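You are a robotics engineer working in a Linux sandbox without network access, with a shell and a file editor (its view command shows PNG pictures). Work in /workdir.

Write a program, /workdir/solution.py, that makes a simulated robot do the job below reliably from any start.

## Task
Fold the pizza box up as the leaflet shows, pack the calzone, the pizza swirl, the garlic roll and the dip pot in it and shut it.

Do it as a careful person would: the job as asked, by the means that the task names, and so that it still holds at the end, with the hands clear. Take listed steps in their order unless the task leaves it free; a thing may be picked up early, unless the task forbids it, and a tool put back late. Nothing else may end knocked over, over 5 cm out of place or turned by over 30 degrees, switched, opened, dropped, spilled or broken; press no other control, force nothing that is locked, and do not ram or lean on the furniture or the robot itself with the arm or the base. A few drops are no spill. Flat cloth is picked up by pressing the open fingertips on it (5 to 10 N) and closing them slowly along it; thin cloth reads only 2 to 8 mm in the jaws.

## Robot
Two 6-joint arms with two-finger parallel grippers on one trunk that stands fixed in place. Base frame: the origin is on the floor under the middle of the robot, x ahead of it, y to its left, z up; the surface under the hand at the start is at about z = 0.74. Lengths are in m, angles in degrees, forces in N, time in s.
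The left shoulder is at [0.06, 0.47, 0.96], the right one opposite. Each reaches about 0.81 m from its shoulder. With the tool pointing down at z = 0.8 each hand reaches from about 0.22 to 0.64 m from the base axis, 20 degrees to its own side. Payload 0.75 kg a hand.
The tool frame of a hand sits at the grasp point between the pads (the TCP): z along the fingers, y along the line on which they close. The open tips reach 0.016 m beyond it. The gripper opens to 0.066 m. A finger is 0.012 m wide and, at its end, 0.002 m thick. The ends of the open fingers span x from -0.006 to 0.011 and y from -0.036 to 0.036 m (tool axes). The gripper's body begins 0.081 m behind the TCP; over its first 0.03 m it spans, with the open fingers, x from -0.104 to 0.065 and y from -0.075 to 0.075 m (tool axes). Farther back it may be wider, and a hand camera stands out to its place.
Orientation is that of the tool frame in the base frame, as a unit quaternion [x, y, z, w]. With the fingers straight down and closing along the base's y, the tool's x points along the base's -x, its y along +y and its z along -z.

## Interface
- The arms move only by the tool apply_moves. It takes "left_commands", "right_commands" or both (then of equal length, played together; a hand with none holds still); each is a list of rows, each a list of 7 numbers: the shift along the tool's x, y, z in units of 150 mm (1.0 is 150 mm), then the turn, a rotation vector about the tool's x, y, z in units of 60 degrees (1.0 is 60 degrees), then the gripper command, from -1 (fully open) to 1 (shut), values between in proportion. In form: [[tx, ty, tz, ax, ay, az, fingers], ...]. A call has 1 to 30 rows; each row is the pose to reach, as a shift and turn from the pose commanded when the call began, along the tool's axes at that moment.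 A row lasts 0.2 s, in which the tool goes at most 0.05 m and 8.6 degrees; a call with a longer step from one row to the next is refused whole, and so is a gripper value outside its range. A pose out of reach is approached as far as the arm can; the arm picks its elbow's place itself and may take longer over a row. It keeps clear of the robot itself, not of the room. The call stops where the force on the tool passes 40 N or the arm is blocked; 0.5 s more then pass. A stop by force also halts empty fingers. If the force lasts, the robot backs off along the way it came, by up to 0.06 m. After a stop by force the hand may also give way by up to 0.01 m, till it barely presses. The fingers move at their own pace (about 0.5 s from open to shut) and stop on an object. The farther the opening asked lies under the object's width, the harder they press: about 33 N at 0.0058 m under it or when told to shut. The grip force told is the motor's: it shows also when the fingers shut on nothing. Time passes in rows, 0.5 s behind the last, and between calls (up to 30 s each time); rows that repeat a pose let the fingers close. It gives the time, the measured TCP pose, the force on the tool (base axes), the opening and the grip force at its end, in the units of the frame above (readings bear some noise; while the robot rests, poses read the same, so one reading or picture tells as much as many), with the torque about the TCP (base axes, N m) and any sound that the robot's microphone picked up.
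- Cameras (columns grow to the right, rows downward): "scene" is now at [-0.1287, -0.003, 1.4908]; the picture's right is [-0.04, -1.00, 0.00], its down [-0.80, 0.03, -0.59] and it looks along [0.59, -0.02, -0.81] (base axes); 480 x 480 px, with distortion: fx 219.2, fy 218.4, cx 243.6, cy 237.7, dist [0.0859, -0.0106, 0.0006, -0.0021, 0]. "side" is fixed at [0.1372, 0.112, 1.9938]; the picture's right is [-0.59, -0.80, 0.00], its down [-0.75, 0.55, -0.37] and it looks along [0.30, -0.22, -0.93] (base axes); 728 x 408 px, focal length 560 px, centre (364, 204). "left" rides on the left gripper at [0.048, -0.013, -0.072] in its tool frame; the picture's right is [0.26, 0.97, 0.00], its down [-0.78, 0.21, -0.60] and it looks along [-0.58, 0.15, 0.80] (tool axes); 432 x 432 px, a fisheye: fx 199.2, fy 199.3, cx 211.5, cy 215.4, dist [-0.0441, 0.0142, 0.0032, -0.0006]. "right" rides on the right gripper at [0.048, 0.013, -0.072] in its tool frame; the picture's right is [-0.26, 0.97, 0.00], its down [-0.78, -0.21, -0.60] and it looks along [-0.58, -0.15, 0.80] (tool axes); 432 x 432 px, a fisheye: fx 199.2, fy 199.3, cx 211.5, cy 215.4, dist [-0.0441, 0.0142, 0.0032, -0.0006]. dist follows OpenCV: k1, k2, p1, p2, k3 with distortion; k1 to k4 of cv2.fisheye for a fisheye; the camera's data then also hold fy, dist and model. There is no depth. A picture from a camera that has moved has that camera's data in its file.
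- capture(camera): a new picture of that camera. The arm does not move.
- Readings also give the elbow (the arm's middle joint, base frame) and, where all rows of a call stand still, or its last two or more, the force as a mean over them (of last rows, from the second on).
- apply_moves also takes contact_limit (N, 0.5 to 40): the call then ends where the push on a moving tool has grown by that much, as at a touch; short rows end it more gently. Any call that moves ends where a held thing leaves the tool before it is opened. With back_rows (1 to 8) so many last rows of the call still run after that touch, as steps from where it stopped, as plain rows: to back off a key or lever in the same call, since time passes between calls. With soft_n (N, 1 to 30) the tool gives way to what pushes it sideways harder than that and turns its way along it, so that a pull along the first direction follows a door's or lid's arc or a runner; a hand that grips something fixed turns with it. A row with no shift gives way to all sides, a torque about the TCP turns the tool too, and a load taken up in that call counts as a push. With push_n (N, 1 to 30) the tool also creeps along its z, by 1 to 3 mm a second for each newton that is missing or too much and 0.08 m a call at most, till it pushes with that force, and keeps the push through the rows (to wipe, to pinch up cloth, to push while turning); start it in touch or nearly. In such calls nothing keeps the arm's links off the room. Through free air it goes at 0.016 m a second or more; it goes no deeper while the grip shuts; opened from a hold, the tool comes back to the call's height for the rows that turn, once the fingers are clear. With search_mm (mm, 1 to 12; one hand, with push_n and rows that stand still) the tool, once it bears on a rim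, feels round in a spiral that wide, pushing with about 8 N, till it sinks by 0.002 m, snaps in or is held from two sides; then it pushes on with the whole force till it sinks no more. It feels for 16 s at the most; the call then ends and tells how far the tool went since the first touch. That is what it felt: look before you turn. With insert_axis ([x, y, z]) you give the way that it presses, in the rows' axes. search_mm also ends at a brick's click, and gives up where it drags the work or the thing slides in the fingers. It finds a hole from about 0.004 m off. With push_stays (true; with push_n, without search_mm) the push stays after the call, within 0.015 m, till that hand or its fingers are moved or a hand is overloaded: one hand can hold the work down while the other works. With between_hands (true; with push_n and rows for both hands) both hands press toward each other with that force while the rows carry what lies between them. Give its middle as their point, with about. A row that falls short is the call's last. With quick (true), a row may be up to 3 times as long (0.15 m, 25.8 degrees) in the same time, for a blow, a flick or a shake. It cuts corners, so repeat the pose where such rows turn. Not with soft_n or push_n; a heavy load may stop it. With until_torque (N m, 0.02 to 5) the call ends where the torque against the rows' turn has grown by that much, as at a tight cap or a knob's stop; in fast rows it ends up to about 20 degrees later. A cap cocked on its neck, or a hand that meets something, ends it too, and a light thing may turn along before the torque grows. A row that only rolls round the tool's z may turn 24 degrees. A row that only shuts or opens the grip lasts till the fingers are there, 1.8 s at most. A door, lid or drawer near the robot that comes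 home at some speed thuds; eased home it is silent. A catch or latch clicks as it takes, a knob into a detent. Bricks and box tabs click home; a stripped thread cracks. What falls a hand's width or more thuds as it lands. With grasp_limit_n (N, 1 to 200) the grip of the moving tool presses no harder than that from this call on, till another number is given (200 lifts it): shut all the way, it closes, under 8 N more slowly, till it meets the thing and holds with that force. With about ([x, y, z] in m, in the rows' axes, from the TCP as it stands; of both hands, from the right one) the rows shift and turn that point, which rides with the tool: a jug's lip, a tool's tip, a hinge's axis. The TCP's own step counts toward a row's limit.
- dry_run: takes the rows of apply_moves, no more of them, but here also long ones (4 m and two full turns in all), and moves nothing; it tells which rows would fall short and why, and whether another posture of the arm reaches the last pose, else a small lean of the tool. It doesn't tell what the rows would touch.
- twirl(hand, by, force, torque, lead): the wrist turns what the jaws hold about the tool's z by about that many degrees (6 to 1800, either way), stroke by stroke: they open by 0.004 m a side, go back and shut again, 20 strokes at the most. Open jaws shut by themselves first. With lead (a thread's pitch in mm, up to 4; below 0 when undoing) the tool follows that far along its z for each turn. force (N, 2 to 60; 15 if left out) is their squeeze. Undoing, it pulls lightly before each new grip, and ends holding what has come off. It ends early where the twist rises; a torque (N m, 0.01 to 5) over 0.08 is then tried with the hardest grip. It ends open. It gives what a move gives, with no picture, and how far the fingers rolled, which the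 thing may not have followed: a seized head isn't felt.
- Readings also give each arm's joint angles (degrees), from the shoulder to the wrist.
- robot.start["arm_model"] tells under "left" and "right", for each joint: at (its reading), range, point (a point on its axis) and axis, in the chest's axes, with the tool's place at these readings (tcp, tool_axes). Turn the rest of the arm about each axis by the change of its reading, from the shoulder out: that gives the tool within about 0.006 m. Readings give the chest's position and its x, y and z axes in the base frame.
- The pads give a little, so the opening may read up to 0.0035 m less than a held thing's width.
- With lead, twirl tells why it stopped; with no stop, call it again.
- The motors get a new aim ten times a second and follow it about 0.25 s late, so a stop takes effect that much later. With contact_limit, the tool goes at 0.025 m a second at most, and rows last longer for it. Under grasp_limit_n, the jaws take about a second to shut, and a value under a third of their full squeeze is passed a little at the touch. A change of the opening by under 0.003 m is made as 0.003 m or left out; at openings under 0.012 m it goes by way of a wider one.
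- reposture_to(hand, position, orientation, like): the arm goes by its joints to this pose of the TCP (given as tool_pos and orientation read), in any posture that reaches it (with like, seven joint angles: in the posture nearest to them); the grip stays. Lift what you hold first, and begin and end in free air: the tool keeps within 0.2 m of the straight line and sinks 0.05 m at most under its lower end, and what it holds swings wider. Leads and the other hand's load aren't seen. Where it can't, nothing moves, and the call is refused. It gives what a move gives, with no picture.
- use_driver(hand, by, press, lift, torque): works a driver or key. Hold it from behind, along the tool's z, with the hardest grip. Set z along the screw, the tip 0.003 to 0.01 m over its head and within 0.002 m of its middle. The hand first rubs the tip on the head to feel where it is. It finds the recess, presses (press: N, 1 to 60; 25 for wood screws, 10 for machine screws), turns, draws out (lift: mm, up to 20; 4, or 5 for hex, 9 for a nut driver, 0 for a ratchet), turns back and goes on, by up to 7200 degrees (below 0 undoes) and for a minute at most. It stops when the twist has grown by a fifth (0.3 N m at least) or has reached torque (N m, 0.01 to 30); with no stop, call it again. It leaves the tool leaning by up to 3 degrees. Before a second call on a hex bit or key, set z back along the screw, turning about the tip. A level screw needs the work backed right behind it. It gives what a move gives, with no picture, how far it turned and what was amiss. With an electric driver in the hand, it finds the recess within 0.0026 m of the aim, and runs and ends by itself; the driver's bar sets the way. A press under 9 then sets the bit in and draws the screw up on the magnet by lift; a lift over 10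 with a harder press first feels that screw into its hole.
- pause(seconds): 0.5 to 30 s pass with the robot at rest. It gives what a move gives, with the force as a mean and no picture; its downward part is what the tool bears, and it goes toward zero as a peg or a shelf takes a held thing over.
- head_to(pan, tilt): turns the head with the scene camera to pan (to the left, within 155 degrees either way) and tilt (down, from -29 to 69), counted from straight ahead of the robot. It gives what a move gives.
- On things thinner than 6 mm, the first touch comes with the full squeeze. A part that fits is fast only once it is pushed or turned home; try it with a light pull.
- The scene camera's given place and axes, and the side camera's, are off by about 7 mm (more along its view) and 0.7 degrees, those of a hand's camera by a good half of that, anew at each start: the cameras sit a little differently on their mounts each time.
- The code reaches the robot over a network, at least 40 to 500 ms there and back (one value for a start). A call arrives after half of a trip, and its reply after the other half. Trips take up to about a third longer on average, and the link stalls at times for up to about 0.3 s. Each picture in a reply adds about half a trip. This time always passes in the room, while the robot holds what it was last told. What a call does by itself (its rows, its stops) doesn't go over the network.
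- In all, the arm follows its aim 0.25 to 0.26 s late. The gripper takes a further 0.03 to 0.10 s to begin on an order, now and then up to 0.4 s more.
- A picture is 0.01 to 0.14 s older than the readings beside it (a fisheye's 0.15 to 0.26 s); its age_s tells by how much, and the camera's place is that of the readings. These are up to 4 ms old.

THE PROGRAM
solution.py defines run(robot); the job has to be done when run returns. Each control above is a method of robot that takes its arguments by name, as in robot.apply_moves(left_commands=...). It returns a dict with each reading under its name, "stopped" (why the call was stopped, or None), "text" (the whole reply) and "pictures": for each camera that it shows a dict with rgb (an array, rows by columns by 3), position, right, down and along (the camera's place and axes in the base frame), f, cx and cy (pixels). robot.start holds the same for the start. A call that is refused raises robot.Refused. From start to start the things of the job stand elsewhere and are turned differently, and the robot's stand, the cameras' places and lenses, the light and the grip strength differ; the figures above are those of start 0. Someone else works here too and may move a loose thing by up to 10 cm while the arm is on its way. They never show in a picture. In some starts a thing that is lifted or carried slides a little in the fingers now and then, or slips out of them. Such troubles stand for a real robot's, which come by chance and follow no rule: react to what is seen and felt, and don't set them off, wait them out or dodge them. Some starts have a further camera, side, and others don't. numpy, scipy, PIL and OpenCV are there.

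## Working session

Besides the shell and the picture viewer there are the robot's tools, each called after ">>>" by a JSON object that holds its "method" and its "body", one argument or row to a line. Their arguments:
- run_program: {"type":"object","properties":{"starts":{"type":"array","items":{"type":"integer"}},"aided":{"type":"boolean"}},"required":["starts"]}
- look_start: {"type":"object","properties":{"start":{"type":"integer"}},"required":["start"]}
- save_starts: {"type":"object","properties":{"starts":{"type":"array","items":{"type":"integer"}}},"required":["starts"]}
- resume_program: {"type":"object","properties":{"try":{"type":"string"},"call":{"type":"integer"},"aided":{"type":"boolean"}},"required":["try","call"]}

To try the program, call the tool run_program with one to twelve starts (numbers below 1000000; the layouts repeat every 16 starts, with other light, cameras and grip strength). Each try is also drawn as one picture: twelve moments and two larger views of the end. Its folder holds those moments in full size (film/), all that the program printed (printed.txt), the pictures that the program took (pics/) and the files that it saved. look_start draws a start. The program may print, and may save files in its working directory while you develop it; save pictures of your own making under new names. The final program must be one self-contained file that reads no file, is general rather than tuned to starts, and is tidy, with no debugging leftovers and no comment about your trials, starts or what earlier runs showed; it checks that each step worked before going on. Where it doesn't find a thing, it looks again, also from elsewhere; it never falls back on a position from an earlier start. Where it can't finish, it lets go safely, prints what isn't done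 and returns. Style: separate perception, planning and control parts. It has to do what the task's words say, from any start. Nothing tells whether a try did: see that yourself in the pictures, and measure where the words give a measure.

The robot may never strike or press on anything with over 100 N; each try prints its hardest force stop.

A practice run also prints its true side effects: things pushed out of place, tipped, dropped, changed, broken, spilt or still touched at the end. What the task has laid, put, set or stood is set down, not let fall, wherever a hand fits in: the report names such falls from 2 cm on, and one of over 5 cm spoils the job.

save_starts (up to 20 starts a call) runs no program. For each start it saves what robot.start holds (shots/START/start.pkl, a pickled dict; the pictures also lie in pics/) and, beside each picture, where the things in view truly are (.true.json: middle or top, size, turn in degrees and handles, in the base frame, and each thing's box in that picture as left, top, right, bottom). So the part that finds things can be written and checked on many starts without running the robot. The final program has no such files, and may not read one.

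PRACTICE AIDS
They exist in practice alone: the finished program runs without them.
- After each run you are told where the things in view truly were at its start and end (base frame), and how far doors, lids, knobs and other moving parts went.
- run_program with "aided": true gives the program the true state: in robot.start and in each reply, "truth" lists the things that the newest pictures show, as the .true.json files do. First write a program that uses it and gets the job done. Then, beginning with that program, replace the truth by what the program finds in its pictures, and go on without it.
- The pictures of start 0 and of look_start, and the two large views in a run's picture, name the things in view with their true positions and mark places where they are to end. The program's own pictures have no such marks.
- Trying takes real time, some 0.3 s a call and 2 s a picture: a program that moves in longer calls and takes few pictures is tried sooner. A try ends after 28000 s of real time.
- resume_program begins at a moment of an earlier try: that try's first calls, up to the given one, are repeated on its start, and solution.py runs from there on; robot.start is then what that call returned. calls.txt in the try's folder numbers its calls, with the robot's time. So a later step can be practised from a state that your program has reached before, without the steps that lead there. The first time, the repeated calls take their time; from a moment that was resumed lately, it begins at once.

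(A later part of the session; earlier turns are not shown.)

```bash
cd /workdir; sed -n 330,670p src/job.py
```

```text
            self.lever(self.approach(self.right, Lever, name))
        raise Failure(f"the {name} does not come up")

    def fold_up(self, name):
        """Fold a side or a wing so that it stays upright."""
        for enough in (84, 84, 80, 76):
            self.prise(name)
            if self.box.angles[name] >= enough:
                return
            self.overfold(name, 30 if name.endswith("side") else 20)
        raise Failure(f"the {name} does not stay upright")

    def turn_ear(self, name):
        arm = self.right
        self.inspect(name)
        for enough in (76, 76, 70, 65):
            work = [(Ear, other) for other in (EARS[:3] if name in EARS[:3] else [name])]
            self.station(work)
            anchor = Ear(self.box, 0, name).hold()
            if not self.left.engaged or norm(anchor.frame.p - self.left.aim.frame.p) > 25:
                self.unhold()
                self.hold(self.approach(self.left, Ear, name, work=work, hover=lambda plan: plan.hold().shifted(Z * 90)).hold(), 10)
            angle = self.box.angles[name]
            self.box = self.box.loosened({name: (-60, 15) if angle < 0 else (angle - 45, min(angle + 30, 111))})
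            plan = self.approach(arm, Ear, name, [], lambda plan: self.ear_hover(plan, self.ear_roll(plan)))
            start, roll = self.box.angles[name], self.ear_roll(plan)
            if start >= enough:
                return
            twist, flip = roll % 180, roll - roll % 180
            self.travel(arm, self.ear_hover(plan, roll))
            self.box = self.box.loosened({name: (-60, 111)})
            arm.reach(plan.aim(start, 24, roll).shifted(Z * 24))
            arm.reach(plan.aim(start, 24, roll), step=12)
            arm.move(*[plan.aim(start + twist * s, 24 - 16 * s, roll - twist * s) for s in (0.25, 0.5, 0.75, 1)],
                     plan.aim(start + twist, 0, flip), hold=4, grasp_limit_n=200)
            self.check_pinch()
            arm.move(*[plan.aim(a, 0, flip, 2) for a in np.linspace(start + twist, plan.goal, 28)[1:]], swing=8)
            arm.wait(4)
            self.check_pinch()
            arm.move(*[plan.aim(a, 0, flip) for a in np.linspace(plan.goal, 84, 12)[1:]], swing=8)
            self.box = self.box.folded(**{name: 84})
            self.unpinch()
        raise Failure(f"the {name} does not stay turned in")

    def ear_hover(self, plan, roll):
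        return plan.aim(self.box.angles[plan.name], 24, roll).shifted(Z * 85)

    def ear_roll(self, plan):
        """The way round, and the twist at the start, with which the wrist can follow an ear all the way."""
        arm, start = self.right, self.box.angles[plan.name]
        for roll in (0, 180, 15, 195, 30, 210):
            q = arm.posture(plan.aim(start, 0, roll).frame)
            way = [plan.aim(a, 0, roll - roll % 180) for a in np.arange(start + roll % 180, plan.goal + 5, 10)]
            if q is not None and abs(q[5]) < 172 and arm.solve(way, q):
                return roll
        raise Failure(f"the wrist cannot follow the {plan.name}")

    def front_closed(self):
        return self.box.angles["front wall"] > 80 and self.box.angle("curl") > 80

    def scoop(self, plan, held):
        """Crease the front wall, so that it stays off the table."""
        left, right = self.arms
        right.move(held.shifted(Z * plan.LIFT), step=12)
        self.check_pinch()
        before, under, onward = plan.way()
        left.reach(before.shifted(Z * 70), before, step=20)
        left.move(under, step=10)
        right.move(held, held.pushing(-Z * 8), step=10, hold=2)
        left.move(onward, step=8)
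        self.push_front(plan, 50, 42)
        left.wait(6)
        left.move(plan.behind(65), plan.behind(40), plan.behind(40).backed(80), step=15)

    def push_front(self, plan, start, tilt):
        for wall in np.linspace(start, 90, 4):
            self.left.move(plan.behind(wall, tilt), step=6)
            self.left.settle(1, 2.5)

    def roll_over(self, plan):
        """Roll the inner wall over the ears and squeeze it up to the front wall."""
        arm, angles = self.left, self.box.angles
        keys, wall, curl = plan.KEYS, angles["front wall"], angles["wall top"] + angles["inner wall"]
        if curl > 55:
            self.travel(arm, plan.behind(wall - 10, 48).backed(70))
            arm.reach(plan.behind(wall - 10, 48).backed(20))
            self.push_front(plan, wall - 10, 48)
            keys = [key for key in keys if key[1] >= np.clip(curl - 15, 70, 140)]
        else:
            arm.reach(plan.entry().shifted(Z * 70), plan.entry())
        for key in keys:
            arm.move(plan.aim(*key), step=6, swing=3, grasp_limit_n=200)
            arm.settle(1, 2.5)
        self.squeeze(arm, Seat(self.box, 0))

    def squeeze(self, arm, plan):
        """Close the inner wall up, then draw it down and ease the grip, so that the tabs sink into their slots."""
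        self.box = self.box.loosened(FRONT)
        arm.move(plan.around(35), step=5)
        arm.settle(3, 2.5)
        shut = plan.around(9).opened(0)
        arm.move(plan.around(22), shut.pushing(-Z * 4), step=3, hold=8, grasp_limit_n=200)
        for _ in range(4):
            if arm.width > 9.5:
                arm.wait(5)
        arm.move(shut.shifted(-Z * 2).pushing(-Z * 16), hold=15)
        arm.move(shut.shifted(-Z * 2).pushing(-Z * 8), hold=20, grasp_limit_n=8)
        if arm.width < 13:
            self.box = self.box.folded(front_wall=90, wall_top=78, inner_wall=101, **{ear: 90 for ear in EARS[2:]})
        arm.move(shut.opened(30 if self.front_closed() else OPEN), hold=4, grasp_limit_n=200)
        arm.move(arm.aim.shifted(Z * 100))

    def seat_tabs(self, plan):
        """Press on the rolled wall, harder and harder, until both tabs have clicked; failing that, squeeze it again."""
        arm, seat = self.right, plan.on_top()
        self.travel(arm, seat.shifted(Z * 60))
        arm.reach(seat.shifted(Z * 7))
        for press in (10, 16, 22, 28):
            if not self.tabs_home() and norm(arm.force) < 26 and arm.tip()[2] > TABLE + 42:
                arm.move(seat.pushing(-Z * press), step=4, hold=4)
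        arm.move(seat, seat.shifted(Z * 60), step=15)
        if not self.tabs_home():
            self.travel(arm, plan.around(35, 100).shifted(self.box.frame.R[:, 1] * 8))
            arm.reach(plan.around(35, 60).shifted(self.box.frame.R[:, 1] * 8))
            arm.move(plan.around(35, 30).shifted(self.box.frame.R[:, 1] * 8), step=10)
            self.squeeze(arm, plan)

    def tabs_home(self):
        return self.left.clicks + self.right.clicks >= 2

    def fold_front(self):
        """Raise the front wall, roll the inner wall over the ears and press its tabs home."""
        left, right = self.arms
        self.unhold()
        for _ in range(9):
            if self.tabs_home():
                self.box = self.box.folded(front_wall=90, wall_top=82, inner_wall=97)
                return
            self.inspect("front wall")
            if self.front_closed():
                self.seat_tabs(self.approach(right, Seat))
                continue
            grip = self.approach(right, Handle, "near side")
            kind = Scoop if self.box.angles["front wall"] < 33 else RollOver
            self.carry(grip, self.better_place([(kind, None)], Planner.AMPLE, held=True) or self.box)
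            held = Handle(self.box).held()
            right.move(held, held.pushing(-Z * 8), hold=2)
            self.check_pinch()
            plan = self.approach(left, kind, work=[])
            self.box = self.box.loosened(FRONT)
            if kind is Scoop:
                self.scoop(plan, held)
            else:
                self.roll_over(plan)
            self.unpinch()
        raise Failure("the front wall's tabs do not click home")

    def lift_lid(self):
        """Crease the back wall, the lid and the flap, and leave the lid standing open."""
        arm, work = self.right, [(LidLift, None)]
        self.prise("flap")
        plan = self.approach(self.left, LidLift, work=work, hover=lambda plan: plan.hold().shifted(Z * 120))
        self.hold(plan.hold(), 12)
        self.approach(arm, Straddle, "flap", [])
        plan = LidLift(self.box, 0)
        self.pinch(Straddle(self.box, 0, "flap"), plan.DEPTH, -15)
        self.box = self.box.loosened(LID)
        for before, key in zip(plan.KEYS, plan.KEYS[1:]):
            arm.move(*[plan.aim(*step) for step in np.linspace(before, key, 9)[1:]])
            self.check_pinch()
            if key in plan.DWELL:
                arm.wait(10)
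        self.box = self.box.folded(back_wall=42, lid=14, flap=74, **{ear: 90 for ear in EARS[:2]})
        self.box = self.box.loosened({"back wall": (21, 66), "lid": (3, 39), "flap": (56, 98)})
        self.unpinch()
        self.unhold()
        self.park(arm)

    def see_food(self, view, middle, reach):
        """Update where the food lies; the pieces that the view shows."""
        seen = find_foods(view, self.room, middle, reach, self.food)
        self.food |= seen
        return seen

    def seek(self, food):
        """Look for a piece of food from above the board, the box and the table round them."""
        board, box = self.room.board_frame, self.box.frame
        for point in (board([-60, 0, 0]), board([70, 0, 0]), (board.p + box.p) / 2, box([0, 40, 0]),
                      board([-150, 0, 0]), board([170, 0, 0]), board([0, 90, 0]), board([100, -130, 0])):
            self.travel(self.left, lookout(self.left, point))
            if food in self.see_food(self.left.view(), point, 190):
                return
        raise Failure(f"the {food} is not in sight")

    def in_box(self, food):
        return np.abs(self.box.frame.inverse()(self.food[food].p)[:2]).max() < 80

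    def go_over(self, food):
        """Bring the left hand over a piece of food that is seen to stay where it is; the way to take it."""
        for _ in range(6):
            if food not in self.food:
                self.seek(food)
            before = self.food[food]
            self.travel(self.left, self.planner.picking(food, self.food, self.box).hover())
            self.left.learn()
            if food not in self.see_food(self.left.view(), before.p, 130):
                self.seek(food)
            if norm(self.food[food].p - before.p) < 15:
                plan = self.planner.picking(food, self.food, self.box)
                self.travel(self.left, plan.hover())
                return plan
        raise Failure(f"the {food} does not stay where it is seen")

    def carry_food(self, plan, goal):
        """Take a piece of food to a goal, or else put it back; whether it was in the fingers all the way."""
        arm = self.left
        arm.reach(plan.aim().backed(35))
        arm.reach(plan.aim(), step=12)
        arm.grip(0, 9, grasp_limit_n=4)
        if not self.loaded():
            return self.release()
        try:
            arm.move(plan.aim().shifted(Z * (TABLE + 67 - plan.place.p[2])).opened(0), step=15)
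            return self.set_down(goal)
        except Failure:
            self.set_down(plan.aim())
            raise

    def loaded(self):
        return self.left.width > 25

    def set_down(self, goal):
        arm = self.left
        if self.loaded():
            self.travel(arm, goal.shifted(Z * 63).opened(0))
        if self.loaded():
            arm.reach(goal.shifted(Z * 11).opened(0), step=15)
            arm.reach(goal.opened(0), step=6)
        return self.release()

    def release(self):
        """Open the left hand a little and raise it; whether it held anything."""
        arm, held = self.left, self.loaded()
        arm.grip(min(arm.width + 11, OPEN) if held else 50)
        arm.move(arm.aim.shifted(Z * 25), arm.aim.shifted(Z * 80), step=15)
        return held

    def pack(self, food):
        """Bring a piece of food to its slot; one that lies off its slot in the box is moved if the fingers fit round it."""
        for attempt in range(6):
            slots = self.approach(self.left, Packing, work=[(Packing, None), (Closing, None)])
            self.see_food(self.left.view(), self.box.frame.p, 110)
            if food not in self.food:
                self.seek(food)
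            if self.in_box(food) and (attempt > 3 or norm(self.food[food].p - slots.slot(food).p) < 22
                                      or self.planner.picking(food, self.food, self.box).margin < 0):
                return
            plan = self.go_over(food)
            del self.food[food]
            if self.carry_food(plan, slots.aim(food, plan.hold)):
                self.food[food] = slots.slot(food)
        raise Failure(f"the {food} does not get into the box")

    def shut(self):
        left, right = self.arms
        plan = self.approach(left, Closing)
        wall, lid = self.box.angles["back wall"], self.box.angles["lid"]
        forward = self.box.frame.R[:, 1]
        self.hold(plan.hold(), 12)
        way = [plan.on_lid(angle, lid) for angle in np.linspace(wall, 90, 9)]
        self.travel(right, way[0].shifted(-forward * 70 + Z * 40))
        right.reach(way[0].shifted(-forward * 40))
        right.move(*way, *[plan.on_lid(90, angle) for angle in np.linspace(lid, 45, 5)[1:]])
        left.move(left.aim.shifted(Z * 4), left.aim.shifted(forward * 60 + Z * 60))
        left.engaged = False
        right.move(*[plan.on_lid(90, angle) for angle in (52, 60, 68)])
        right.rest()
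        self.box = self.box.folded(back_wall=90, lid=67).loosened({"lid": (55, 79), "flap": (53, 98)})
        left.reach(plan.corner(69, 74, 8, 62).shifted(forward * 40 + Z * 70))
        self.look([left.view()])
        plan = Closing(self.box, 0)
        corner = plan.corner(self.box.angles["lid"] + 2, 74, 8, 62)
        left.reach(corner.shifted(forward * 3 + Z * 15))
        left.reach(corner, step=6)
        left.rest()
        right.move(right.aim.shifted(Z * 10 - forward * 10), plan.backstop(30, 40), plan.backstop(20))
        right.reach(plan.backstop(1), step=10)
        right.rest()
        for key in plan.TUCK:
            left.reach(plan.corner(*key), step=4, swing=3, hold=2)
        left.move(plan.corner(83, 90, 10, 45), plan.corner(84, 90, 8, 62), step=4, swing=3, hold=2)
        left.reach(plan.corner(90, 90, 8, 62), step=6, swing=3, hold=3)
        right.move(plan.backstop(25), plan.backstop(25, 100))
        left.move(left.aim.shifted(Z * 100))
        self.box = self.box.folded(lid=90, flap=88).loosened({"lid": (50, 98)})
        self.look([left.view()])
        if self.box.angles["lid"] < 85:
            raise Failure("the lid does not stay shut")

    def steps(self):
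        yield "survey the table", self.prepare
        for name in SIDES:
            yield f"fold up the {name}", partial(self.fold_up, name)
        for name in EARS:
            yield f"turn in the {name}", partial(self.turn_ear, name)
        yield "lock the front wall", self.fold_front
        for name in ("far wing", "near wing"):
            yield f"fold the {name}", partial(self.fold_up, name)
        yield "raise the lid", self.lift_lid
        for food in Packing.SLOTS:
            yield f"pack the {food}", partial(self.pack, food)
        yield "shut the lid", self.shut

    def attempt(self, step, tries=4):
        """Do a step, clearing the hands and starting it again where it fails; the last trouble, or None."""
        for _ in range(tries):
            try:
                return step()
            except (Failure, self.robot.Refused) as error:
                trouble = error
            self.clear()
        return trouble


def run(robot):
    job = Job(robot)
    steps = list(job.steps())
    for number, (_, step) in enumerate(steps):
        trouble = job.attempt(step)
        if trouble:
            print(f"Stopped because {trouble}. Not done: {', '.join(label for label, _ in steps[number:])}.")
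            return
    job.clear()
    print("The box is folded, packed and shut.")
```

```bash
cd /workdir; cat src/plans.py
```

```text
from food import *

# ---------------------------------------------------------------------------
# Planning: the tool's poses in each manoeuvre
# ---------------------------------------------------------------------------

OPEN = 66.0
DOWN = np.diag([-1.0, 1.0, -1.0])
CREASE_MOMENT = 140.0
HAND = np.array([(x, y, z) for x in (-28, 28) for y in (-75, 75) for z in (-81, -125)]
                + [(-104, y, z) for y in (-22, 22) for z in (-81, -125)]
                + [(65, y, z) for y in (-20, 20) for z in (-60, -100)]
                + [(x, y, -225) for x in (-40, 40) for y in (-40, 40)], float)


def fingertip(side=0, width=0.0):
    """The end of a finger's inner face in the tool frame; side 0 is between the two."""
    return np.array([2.5, side * width / 2, 16.0])


@dataclass
class Aim:
    """A tool frame, a jaw opening, and the wrench to exert there (about the TCP, N and N m)."""

    frame: Frame
    width: float
    wrench: np.ndarray = field(default_factory=lambda: np.zeros(6))

    @staticmethod
    def tip_at(point, R, width, side=0, force=(0, 0, 0)):
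        return Aim(Frame(R, point - R @ fingertip(side, width)), width).pushing(force, point)

    def pushing(self, force, point=None):
        lever = self.frame.R @ fingertip() if point is None else point - self.frame.p
        return replace(self, wrench=self.wrench + np.r_[force, np.cross(lever / 1000, force)])

    def twisting(self, torque):
        return replace(self, wrench=self.wrench + np.r_[0, 0, 0, self.frame.R[:, 2] * torque])

    def shifted(self, shift):
        return Aim(self.frame.shifted(shift), self.width)

    def backed(self, distance):
        return self.shifted(-distance * self.frame.R[:, 2])

    def opened(self, width):
        return Aim(self.frame, width)

    def hull(self):
        fingers = [(2.5, side * (self.width / 2 + out), z) for side in (-1, 1) for out, z in ((2, 16), (10, -10), (18, -35), (32, -60))]
        return self.frame(np.r_[fingers, HAND])

    def way_to(self, other, step, swing):
        shift, vector = other.frame.p - self.frame.p, turn_vector(other.frame.R @ self.frame.R.T)
        count = max(1, math.ceil(norm(shift) / step), math.ceil(norm(vector) / swing))
        return [Aim(Frame(turn(vector * s) @ self.frame.R, self.frame.p + shift * s),
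                    self.width + (other.width - self.width) * s,
                    self.wrench + (other.wrench - self.wrench) * s)
                for s in np.arange(1, count + 1) / count]


def pointing(z, y):
    """Tool axes with the fingers along z, closing along y."""
    z = unit(z)
    y = unit(y - z * (y @ z))
    return np.c_[np.cross(y, z), y, z]


def leaning(box, tilt, roll=0.0):
    """The tool leaning towards the box's front; unrolled, it closes across the box with its camera below."""
    return box.frame.R @ turn(-X * tilt) @ pointing(-Z, X) @ turn(Z * roll)


class Manoeuvre:
    """The poses of one piece of work on a box; `option` is one of the ways in which it can be done."""

    OPTIONS = (0,)

    def __init__(self, box, option, name=None):
        self.box, self.option, self.name = box, option, name

    def poses(self):
        """The aims that the left and the right arm pass through."""
        return [], []

    def footing(self):
        """Points that need the table under them."""
        return []

    def states(self):
        """The shapes that the box takes on the table."""
        return [self.box]


class Slide(Manoeuvre):
    """Both open fingertips of the right hand on the base, to drag the blank."""

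    def aim(self):
        return Aim.tip_at(self.box.frame([0, -10, CARD]), leaning(self.box, 0, 180), OPEN)

    def hover(self):
        return self.aim().shifted(Z * 100)

    def poses(self):
        return [], [self.aim()]


class Straddle(Manoeuvre):
    """The right hand astride a crease, slanted along it: the inner finger on the parent panel's side."""

    OPTIONS = (0, 10, -10, 20, -20)

    def __init__(self, box, option, name, along=0.0):
        super().__init__(box, option, name)
        self.crease, self.length = box.crease(name) @ Frame(p=Y * along), PANELS[name].length
        self.outer = 1 if name.startswith("near") else -1

    def orientation(self, lean):
        return self.crease.R @ turn(-Y * lean) @ turn(-X * self.option) @ pointing(-Z, self.outer * X)

    def standing(self, inside, lean, width, height=0.0, force=np.zeros(3), share=0.0):
        """The inner fingertip on the parent panel; the outer one bears a share of the force."""
        point = self.crease([-inside, 0, CARD / 2 + height])
        aim = Aim.tip_at(point, self.orientation(lean), width, -self.outer, force * (1 - share))
        return aim.pushing(force * share, aim.frame(fingertip(self.outer, width)))

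    def on_flap(self, angle, radius, lean, width, side, press=0.0):
        """One fingertip on its face of the flap (side 1 is the outer one)."""
        point = self.crease(turn(-Y * angle) @ [radius, 0, -side * CARD / 2])
        return Aim.tip_at(point, self.orientation(lean), width, side * self.outer, -Z * press)

    def gripping(self, angle, depth, lean=None, press=0.0):
        """The flap between the jaws; where the tool leans less than the flap, the jaws part just enough."""
        lean = angle - 90 if lean is None else lean
        gap = (depth + 5) * sin(angle - 90 - lean)
        aim = self.on_flap(angle, self.length - depth, lean, CARD + gap, 1, press)
        return aim if gap > 1 else replace(aim, width=0)

    def hover(self):
        return self.standing(18, 0, OPEN, 100)

    def poses(self):
        return [], [self.gripping(90, 20)]


class Handle(Straddle):
    """The grip that steadies the box while its front is folded: on the near side, leaning away from the left hand."""

    OPTIONS = (20,)

    def __init__(self, box, option=20, name="near side"):
        super().__init__(box, option, name, 58)

    def held(self, lift=0.0):
        return self.gripping(90, 20).shifted(Z * lift)


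class Lever(Straddle):
    """Prising a flap off the table, with the hand square to the crease."""

    OPTIONS = (0,)
    LEANS = (0, 2.5, 5, 8, 11, 14, 18, 22, 26, 30)
    FINE_LEANS = (-1, 0.5, 2, 3.5, 5, 7, 9) + LEANS[4:]

    def poses(self):
        return [], [self.hover(), self.standing(18, 0, OPEN), self.standing(18, 16, 60), self.standing(18, 33, 50)]

    def footing(self):
        return [self.crease([-18, 0, 0]), self.crease([self.length + 2, 0, 0])]


class Overfold(Straddle):
    """Folding a flap far enough past upright for it to spring back to upright."""

    DEPTH, GOAL = 14.0, 146.0

    def way(self):
        return [self.gripping(angle, self.DEPTH, min(angle - 90, 50), 15 * ((angle - 85) / (self.GOAL - 85)) ** 2)
                for angle in np.linspace(90, self.GOAL, 12)]

    def poses(self):
        return [], [self.hover(), self.gripping(80, self.DEPTH)] + self.way()[1::2]

    def footing(self):
        return [self.crease([10, 0, 0])]


class Ear(Manoeuvre):
    """The upright right hand on both faces of an ear, while the left one holds the blank down."""

    def __init__(self, box, option, name):
        super().__init__(box, option, name)
        crease = box.crease(name)
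        self.up = np.sign(crease.R[2, 1])
        self.hinge, self.out = crease([0, self.up * 8.5, 0]), unit(crease.R[:, 0] * [1, 1, 0])
        self.goal = 163.0 if "front" in name else 175.0
        self.anchor = box.frame([-72 if name == "far front ear" else 72, 185, CARD])

    def aim(self, angle, width, roll=0.0, press=0.0):
        along = turn(-Z * self.up * angle) @ self.out
        R = turn(-Z * self.up * roll) @ pointing(-Z, np.cross(along, Z))
        return Aim.tip_at(self.hinge + along * (PANELS[self.name].length - 17), R, width, force=-Z * press)

    def hold(self):
        return Aim.tip_at(self.anchor, leaning(self.box, 28), 0)

    def poses(self):
        return [self.hold()], [self.aim(angle, 0) for angle in (-40, 0, 45, 90, 135, self.goal)]

    def footing(self):
        return [self.anchor]


class Scoop(Manoeuvre):
    """The lower finger of the open left hand lifts the front, while the right hand tips the box to let it under."""

    ACROSS, LIFT = -57.0, 62.0

    def finger(self, point, tilt):
        R = leaning(self.box, tilt, -90)
        return Aim.tip_at(point, R, OPEN, int(np.sign(R[:, 1] @ self.box.frame.R[:, 1])))

    def under(self, along, height):
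        return self.finger(self.box.frame([self.ACROSS, along, height]), 42)

    def behind(self, wall, tilt=42):
        return self.finger(self.box.folded(front_wall=wall).placements()["front wall"]([self.ACROSS, 132.5, 0]), tilt)

    def extent(self):
        """How far the front reaches out."""
        at, back = self.box.placements(), self.box.frame.inverse()
        return max(back(at[name]([0, end, 0]))[1] for name, end in (("wall top", 148), ("inner wall", 201)))

    def way(self):
        """In front of the edge, under it, and on up towards the front wall."""
        edge = self.extent()
        return [self.under(edge + 21, 18), self.under(edge - 27, 16), self.under(edge - 41, min(34, edge - 128))]

    def hover(self):
        return self.under(190, 110)

    def poses(self):
        left = [self.hover(), *self.way(), self.behind(45), self.behind(90)]
        return left, [Handle(self.box).held(lift) for lift in (0, self.LIFT)]


class RollOver(Scoop):
    """One left fingertip behind the front wall and the other behind the inner wall, rolling both over the ears."""

    KEYS = [(45, 14, 30, 50, 0), (60, 14, 32, 52, 20), (75, 14, 32, 52, 50), (90, 16, 32, 50, 55), (90, 45, 32, 50, 50),
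            (90, 70, 32, 42), (90, 90, 33, 25), (90, 105, 34, 10), (90, 120, 35, 0), (90, 140, 37, 0)]

    def aim(self, wall, top, radius, tilt, width=None, share=1.0):
        """Without a given width, the jaws open just so far that the outer finger backs the front wall."""
        first = min(max(top / 2, top - 10), 90)
        at = self.box.folded(front_wall=wall, wall_top=first, inner_wall=top - first).placements()
        inner, hinge = at["inner wall"]([self.ACROSS, 151.3 + radius, 0]), at["front wall"]([self.ACROSS, 96.5, 0])
        R = leaning(self.box, tilt, -90)
        side = -int(np.sign(R[:, 1] @ self.box.frame.R[:, 1]))
        across, normal = -side * R[:, 1], at["front wall"].R[:, 2]
        push = at["inner wall"].R[:, 2] * CREASE_MOMENT / (radius + 3) * share
        if width is not None:
            return Aim.tip_at(inner, R, width, side, push)
        width = (hinge - inner) @ normal / (across @ normal)
        lever = norm(inner + across * width - hinge) if tilt > 91 - wall else 46
        lack = CREASE_MOMENT * share - np.cross(inner - hinge, push) @ self.box.frame.R[:, 0]
        return Aim.tip_at(inner, R, width, side, push).pushing(normal * max(lack, 0) / lever,
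                                                               hinge + at["front wall"].R[:, 1] * lever)

    def entry(self):
        return self.aim(*self.KEYS[0]).shifted(self.box.frame.R @ [0, 38, 8])

    def hover(self):
        return self.under(150, 125)

    def poses(self):
        return [self.entry(), *[self.aim(*key) for key in self.KEYS[::2]], Seat(self.box, 0).around(10)], [Handle(self.box).held()]

    def states(self):
        return [self.box.folded(front_wall=min(self.box.angles["front wall"], 45))]


class Seat(Manoeuvre):
    """Squeezing the rolled wall until its tabs find their slots, and pressing them in from above."""

    def around(self, width, height=9.0):
        R = leaning(self.box, 0, -90)
        side = int(np.sign(R[:, 1] @ self.box.frame.R[:, 1]))
        return Aim.tip_at(self.box.frame([Scoop.ACROSS, 99, height]), R, width, side)

    def on_top(self):
        return Aim.tip_at(self.box.frame([-20, 90, 52.5]), leaning(self.box, 0, 180), 0)

    def hover(self):
        return self.around(OPEN, 130)

    def poses(self):
        return [], [self.around(10), self.on_top()]


class LidLift(Manoeuvre):
    """The right hand on the flap, creasing the back wall, the lid and the flap, while the left one holds the base."""

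    DEPTH = 18.0
    KEYS = [(0, 0, 70), (30, 8, 50), (60, 8, 25), (91, 8, 5), (91, 38, -15), (88, 22, 0), (60, 16, 45), (35, 5, 129), (46, 15, 76)]
    DWELL = (KEYS[4], KEYS[7])

    def aim(self, wall, lid, flap):
        return Straddle(self.box.folded(back_wall=wall, lid=lid), 0, "flap").gripping(flap, self.DEPTH)

    def hold(self):
        return Aim.tip_at(self.box.frame([-30, 20, CARD]), leaning(self.box, 38, -90), 0)

    def poses(self):
        return [self.hold()], [self.aim(*key) for key in self.KEYS]


class Closing(Manoeuvre):
    """The right hand pushes the lid over and then backs the box; the left one tucks the flap in."""

    TUCK = [(70, 80), (71, 92), (72, 102), (73, 112), (77, 112), (80, 110)]

    def hold(self):
        return Aim.tip_at(self.box.frame([-35, 93, 51.5]), leaning(self.box, 38, -90), 0)

    def hover(self):
        return self.hold().backed(90)

    def on_lid(self, wall, lid):
        point = self.box.folded(back_wall=wall, lid=lid).placements()["lid"]([20, -239, 0])
        return Aim.tip_at(point, self.box.frame.R @ turn(X * np.interp(wall, [40, 90], [65, 55])) @ DOWN, 0)

    def backstop(self, gap, rise=0.0):
        return Aim.tip_at(self.box.frame([-15, -98 - gap, 40 + rise]), self.box.frame.R @ turn(X * 50) @ DOWN, 0)

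    def corner(self, lid, flap, tilt=None, width=None):
        """One left fingertip on the lid and the other on the flap, or else with the given tilt and opening."""
        at = self.box.folded(back_wall=90, lid=lid, flap=flap).placements()
        upper = at["lid"]([-15, -295, 0])
        if tilt is None:
            span = (at["flap"]([-15, -350, 0]) - upper) @ self.box.frame.R
            tilt, width = atan2(-span[2], span[1]), norm(span)
        R = leaning(self.box, tilt, -90)
        return Aim.tip_at(upper, R, width, int(np.sign(-R[:, 1] @ self.box.frame.R[:, 1])))

    def poses(self):
        left = [self.hold(), self.corner(69, 74, 8, 62).shifted(Z * 40), self.corner(73, 112), self.corner(90, 90, 8, 62)]
        return left, [self.on_lid(*key) for key in ((42, 14), (65, 14), (90, 14), (90, 68))] + [self.backstop(1), self.backstop(30, 40)]


def holding(tilt, bank=0.0):
    """The tool's frame from the foot of a piece of food, heading along x, with the fingertips just off the ground."""
    R = turn(X * bank) @ turn(-Y * tilt) @ DOWN
    lowest = min((R @ [x, y, 16])[2] for x in (-6, 11) for y in (-30, 30))
    return Frame(R, -(R @ [2.5, 0, 8]) * [1, 1, 0] + Z * (0.5 - lowest))


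class Packing(Manoeuvre):
    """The left hand setting the food down; each slot has its place in the box, the tool's heading and its tilt."""

    SLOTS = {"calzone": (-38, 24, 0, 20), "pizza swirl": (35, 36, 10, 20),
             "garlic roll": (35, -30, 15, 31), "dip pot": (-32, -50, 15, 31)}

    def slot(self, food):
        across, along, heading, _ = self.SLOTS[food]
        return self.box.frame @ Frame(turn(Z * (heading - 90)), [across, along, CARD])

    def aim(self, food, hold):
        """A hand that leans far is righted a little, to keep its camera above the other pieces."""
        excess = max(0, atan2(hold.R[0, 2], -hold.R[2, 2]) - 35)
        return Aim(self.slot(food) @ Frame(turn(Y * excess), Z * (1 + 20 * sin(excess))) @ hold, 0)

    def hover(self):
        return Aim.tip_at(self.box.frame([0, 70, 130]), leaning(self.box, 10), OPEN)

    def poses(self):
        aims = [self.aim(food, holding(slot[3])).opened(56) for food, slot in self.SLOTS.items()]
        return aims + [aim.shifted(Z * 70) for aim in aims], []


@dataclass
class Picking:
    """The left hand round a piece of food, leaning as it will in the box."""

    place: Frame
    hold: Frame
    margin: float = 0.0

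    def aim(self):
        return Aim(self.place @ self.hold, OPEN)

    def hover(self):
        return self.aim().backed(70).shifted(Z * 20)


# ---------------------------------------------------------------------------
# Planning: where on the table a manoeuvre is done
# ---------------------------------------------------------------------------


class Planner:
    """Rates places for the box, given as rows of x, y and yaw, by the least margin in millimetres that they leave."""

    AMPLE = 25.0

    def __init__(self, room, shoulders):
        self.room, self.shoulders = room, shoulders

    @staticmethod
    def carried(points, places, anchored=True):
        """Points of a box at the origin, for the box at each place."""
        points, angle = np.reshape(points, (-1, 3)), np.radians(places[:, 2:])
        x = np.cos(angle) * points[:, 0] - np.sin(angle) * points[:, 1] + places[:, :1] * anchored
        y = np.sin(angle) * points[:, 0] + np.cos(angle) * points[:, 1] + places[:, 1:2] * anchored
        return np.stack([x, y, np.broadcast_to(points[:, 2], x.shape)], -1)

    @staticmethod
    def reach(shoulder, wrists, fingers, jaws):
        """The margin to the stretched and the folded arm and to the wrist's limits; `jaws` is None if they may flip."""
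        def dot(a, b):
            return (a * b).sum(-1)

        def angle(a, b, axis):
            return np.abs(np.degrees(np.arctan2(dot(np.cross(a, b), axis), dot(a, b))))

        away = wrists - shoulder
        level, distance = np.hypot(away[..., 0], away[..., 1]), np.linalg.norm(away, axis=-1)
        slope = link_slopes(away)[1]
        forearm = away * [1, 1, 0] * (np.cos(slope) / level)[..., None] + Z * np.sin(slope)[..., None]
        bend, pitch = np.degrees(np.arccos(np.clip(dot(forearm, fingers), -1, 1))), np.cross(forearm, fingers)
        margins = [585 - distance, distance - 230, 3 * (bend - 7), 3 * (126 - bend), 150 - angle(np.cross(Z, away), pitch, forearm)]
        return np.minimum.reduce(margins + ([] if jaws is None else [2 * (170 - angle(pitch, jaws, fingers))]))

    def clearance(self, points):
        """The margin to the room; a lack of it weighs much more than one of reach."""
        clearance = self.room.clearance(points)
        return 5 + np.minimum(clearance, 5 * clearance)

    def parts(self, manoeuvre, places):
        corners = [frame(np.c_[PANELS[name].outline, np.zeros(len(PANELS[name].outline))])
                   for box in manoeuvre.states() for name, frame in box.placements().items()]
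        footing = manoeuvre.footing() + [manoeuvre.box.frame([x, y, 0]) for x in (-70, 70) for y in (-140, 70)]
        parts = [self.clearance(self.carried(np.vstack(corners), places)), self.room.support(self.carried(footing, places)) + 10]
        for shoulder, aims in zip(self.shoulders, manoeuvre.poses()):
            if aims:
                parts.append(self.clearance(self.carried([aim.hull() for aim in aims], places)))
                fingers, jaws = (self.carried([aim.frame.R[:, i] for aim in aims], places, False) for i in (2, 1))
                wrists = self.carried([aim.backed(WRIST).frame.p for aim in aims], places)
                parts.append(self.reach(shoulder, wrists, fingers, None if isinstance(manoeuvre, Ear) else jaws))
        return np.array([part.min(1) for part in parts])

    def margins(self, kind, name, box, places):
        """For each option of a kind of manoeuvre, the margin at each place."""
        origin = replace(box, frame=Frame(p=Z * TABLE))
        return np.array([self.parts(kind(origin, option, name), places).min(0) for option in kind.OPTIONS])

    def rate(self, work, box, places):
        return np.min([self.margins(kind, name, box, places).max(0) for kind, name in work], 0)

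    def manoeuvre(self, kind, name, box):
        """The manoeuvre for the box where it is, with the first option that leaves ample margin, or the best."""
        margins = self.margins(kind, name, box, box.place[None])[:, 0]
        return kind(box, kind.OPTIONS[np.minimum(margins, self.AMPLE).argmax()], name)

    def best_place(self, work, box, may_turn=True):
        """The box at the best place for a list of manoeuvres, and the margin there."""
        yaws = range(-36, 37, 6) if may_turn else [box.yaw]
        places = np.stack(np.meshgrid(range(240, 501, 20), range(-380, -39, 20), yaws), -1).reshape(-1, 3)
        for steps in (np.array([7, 7, 2 * may_turn]), None):
            margins = self.rate(work, box, places)
            merit = np.minimum(margins, 1.8 * self.AMPLE) - np.linalg.norm((places - box.place) * [1, 1, 3], axis=1) / 25
            best = merit.argmax()
            if steps is not None:
                places = places[best] + steps * np.stack(np.meshgrid(*[np.arange(-2, 3)] * 3), -1).reshape(-1, 3)
        return box.at(places[best]), margins[best]

    @staticmethod
    def above(points, things, radius):
        """How far points stay beside or above upright cylinders with these tops."""
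        apart = points[..., None, :] - things
        return np.maximum(np.hypot(apart[..., 0], apart[..., 1]) - radius, apart[..., 2]).min(-1)

    def headroom(self, aims, box):
        """For each aim, how far the hand stays from the room and above the box."""
        hulls, rim = np.array([aim.hull() for aim in aims]), placed(box, Edges.PANEL[::3], Edges.POINT[::3])
        return np.minimum(self.above(hulls, rim, 35), self.room.clearance(hulls)).min(-1)

    def picking(self, food, places, box):
        """The way to take a piece of food that is in reach and clear of the platform, the box and the other pieces."""
        place, shoulder, least = places[food], self.shoulders[0], Packing.SLOTS[food][3]
        heading = atan2(*(place.p - shoulder)[1::-1])
        if food == "calzone":
            heading += (place.yaw - heading + 90) % 180 - 90
        rim = placed(box, Edges.PANEL[::3], Edges.POINT[::3])
        others = np.array([Z * -1e3] + [other.p + Z * 24 for name, other in places.items() if name != food])

        def plan(swing, tilt, bank):
            picking = Picking(Frame(turn(Z * (heading + swing)), place.p), holding(tilt, bank))
            aims = picking.aim(), picking.hover()
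            hull, axes = aims[0].hull(), np.array([aim.frame.R for aim in aims])
            reach = self.reach(shoulder, np.array([aim.backed(WRIST).frame.p for aim in aims]), axes[..., 2], axes[..., 1])
            margins = [reach, self.room.surroundings(hull) + 5, self.above(hull, others, 25), self.above(hull, rim, 8), [10]]
            return replace(picking, margin=np.concatenate(margins).min() - 0.05 * abs(swing) - 0.1 * (tilt - least) + 0.25 * bank)

        swings = (0, -10, 10) if food == "calzone" else range(-60, 61, 15)
        options = product(swings, range(least, 48, 3), (0, -6, -12, -18))
        return max((plan(*option) for option in options), key=lambda picking: picking.margin)


def overviews(arm, box, name):
    """Aims high above a crease, from which the hand's camera looks both ways along it."""
    crease = box.crease(name)
    away = (crease([25, 0, 0]) - arm.shoulder) * [1, 1, 0]
    point = (arm.shoulder + away * min(1, 540 / norm(away))) * [1, 1, 0] + Z * (TABLE + 190)
    found = []
    for heading in (90, 270):
        for offset in (0, 20, -20):
            aim = Aim(Frame(turn(Z * (crease.yaw + heading + offset)) @ DOWN, point), OPEN)
            q = arm.posture(aim.frame)
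            if q is not None and abs(q[5]) < 170:
                found.append((-abs(q[5] - arm.wanted[5]), aim))
                break
    return [aim for _, aim in sorted(found, key=lambda item: item[0])]


def lookout(arm, point):
    """An aim from which the hand's camera looks down on a point, or as near to that as the arm reaches."""
    away = (point - arm.shoulder) * [1, 1, 0]
    over = (arm.shoulder + unit(away) * np.clip(norm(away) - 10, 260, 545)) * [1, 1, 0] + Z * (TABLE + 155)
    return Aim(Frame(turn(Z * atan2(away[1], away[0])) @ DOWN, over), OPEN)


def calibration_poses(arm, blank, room, count=10):
    """Tool frames from which a hand's camera sees the blank, in postures as unlike each other as can be."""
    random, found = np.random.default_rng(1), []
    along, lean = ((-220, 60), (-30, 30)) if arm.name == "right" else ((-40, 100), (-50, 5))
    for _ in range(20000):
        target = blank.frame([random.uniform(-30, 30), random.uniform(*along), 0])
        R = turn(X * random.uniform(*lean)) @ turn(Y * random.uniform(-30, 25)) @ turn(Z * random.uniform(-150, 150)) @ DOWN
        sight = R @ arm.seat.R[:, 2]
        aim = Aim(Frame(R, target + sight / sight[2] * random.uniform(200, 260) - R @ arm.seat.p), OPEN)
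        if (sight[2] < -0.6 and aim.hull()[:, 2].min() > TABLE + 105 and room.clearance(aim.hull()).min() > 60
                and 270 < norm(aim.backed(WRIST).frame.p - arm.shoulder) < 560):
            q = arm.posture(aim.frame)
            if q is not None and 18 < q[4] < 115 and abs(q[3]) < 90 and abs(q[5]) < 160:
                found.append((q, aim))
        if len(found) == 120:
            break
    if len(found) < count:
        raise Failure(f"the {arm.name} hand cannot look at the blank")
    postures, chosen = np.array([q for q, _ in found]) / [15, 15, 20, 25, 20, 60], [0]
    while len(chosen) < count:
        chosen.append(int(np.linalg.norm(postures[:, None] - postures[chosen], axis=2).min(1).argmax()))
    return [found[i][1] for i in sorted(chosen, key=lambda i: postures[i, 5])]
```

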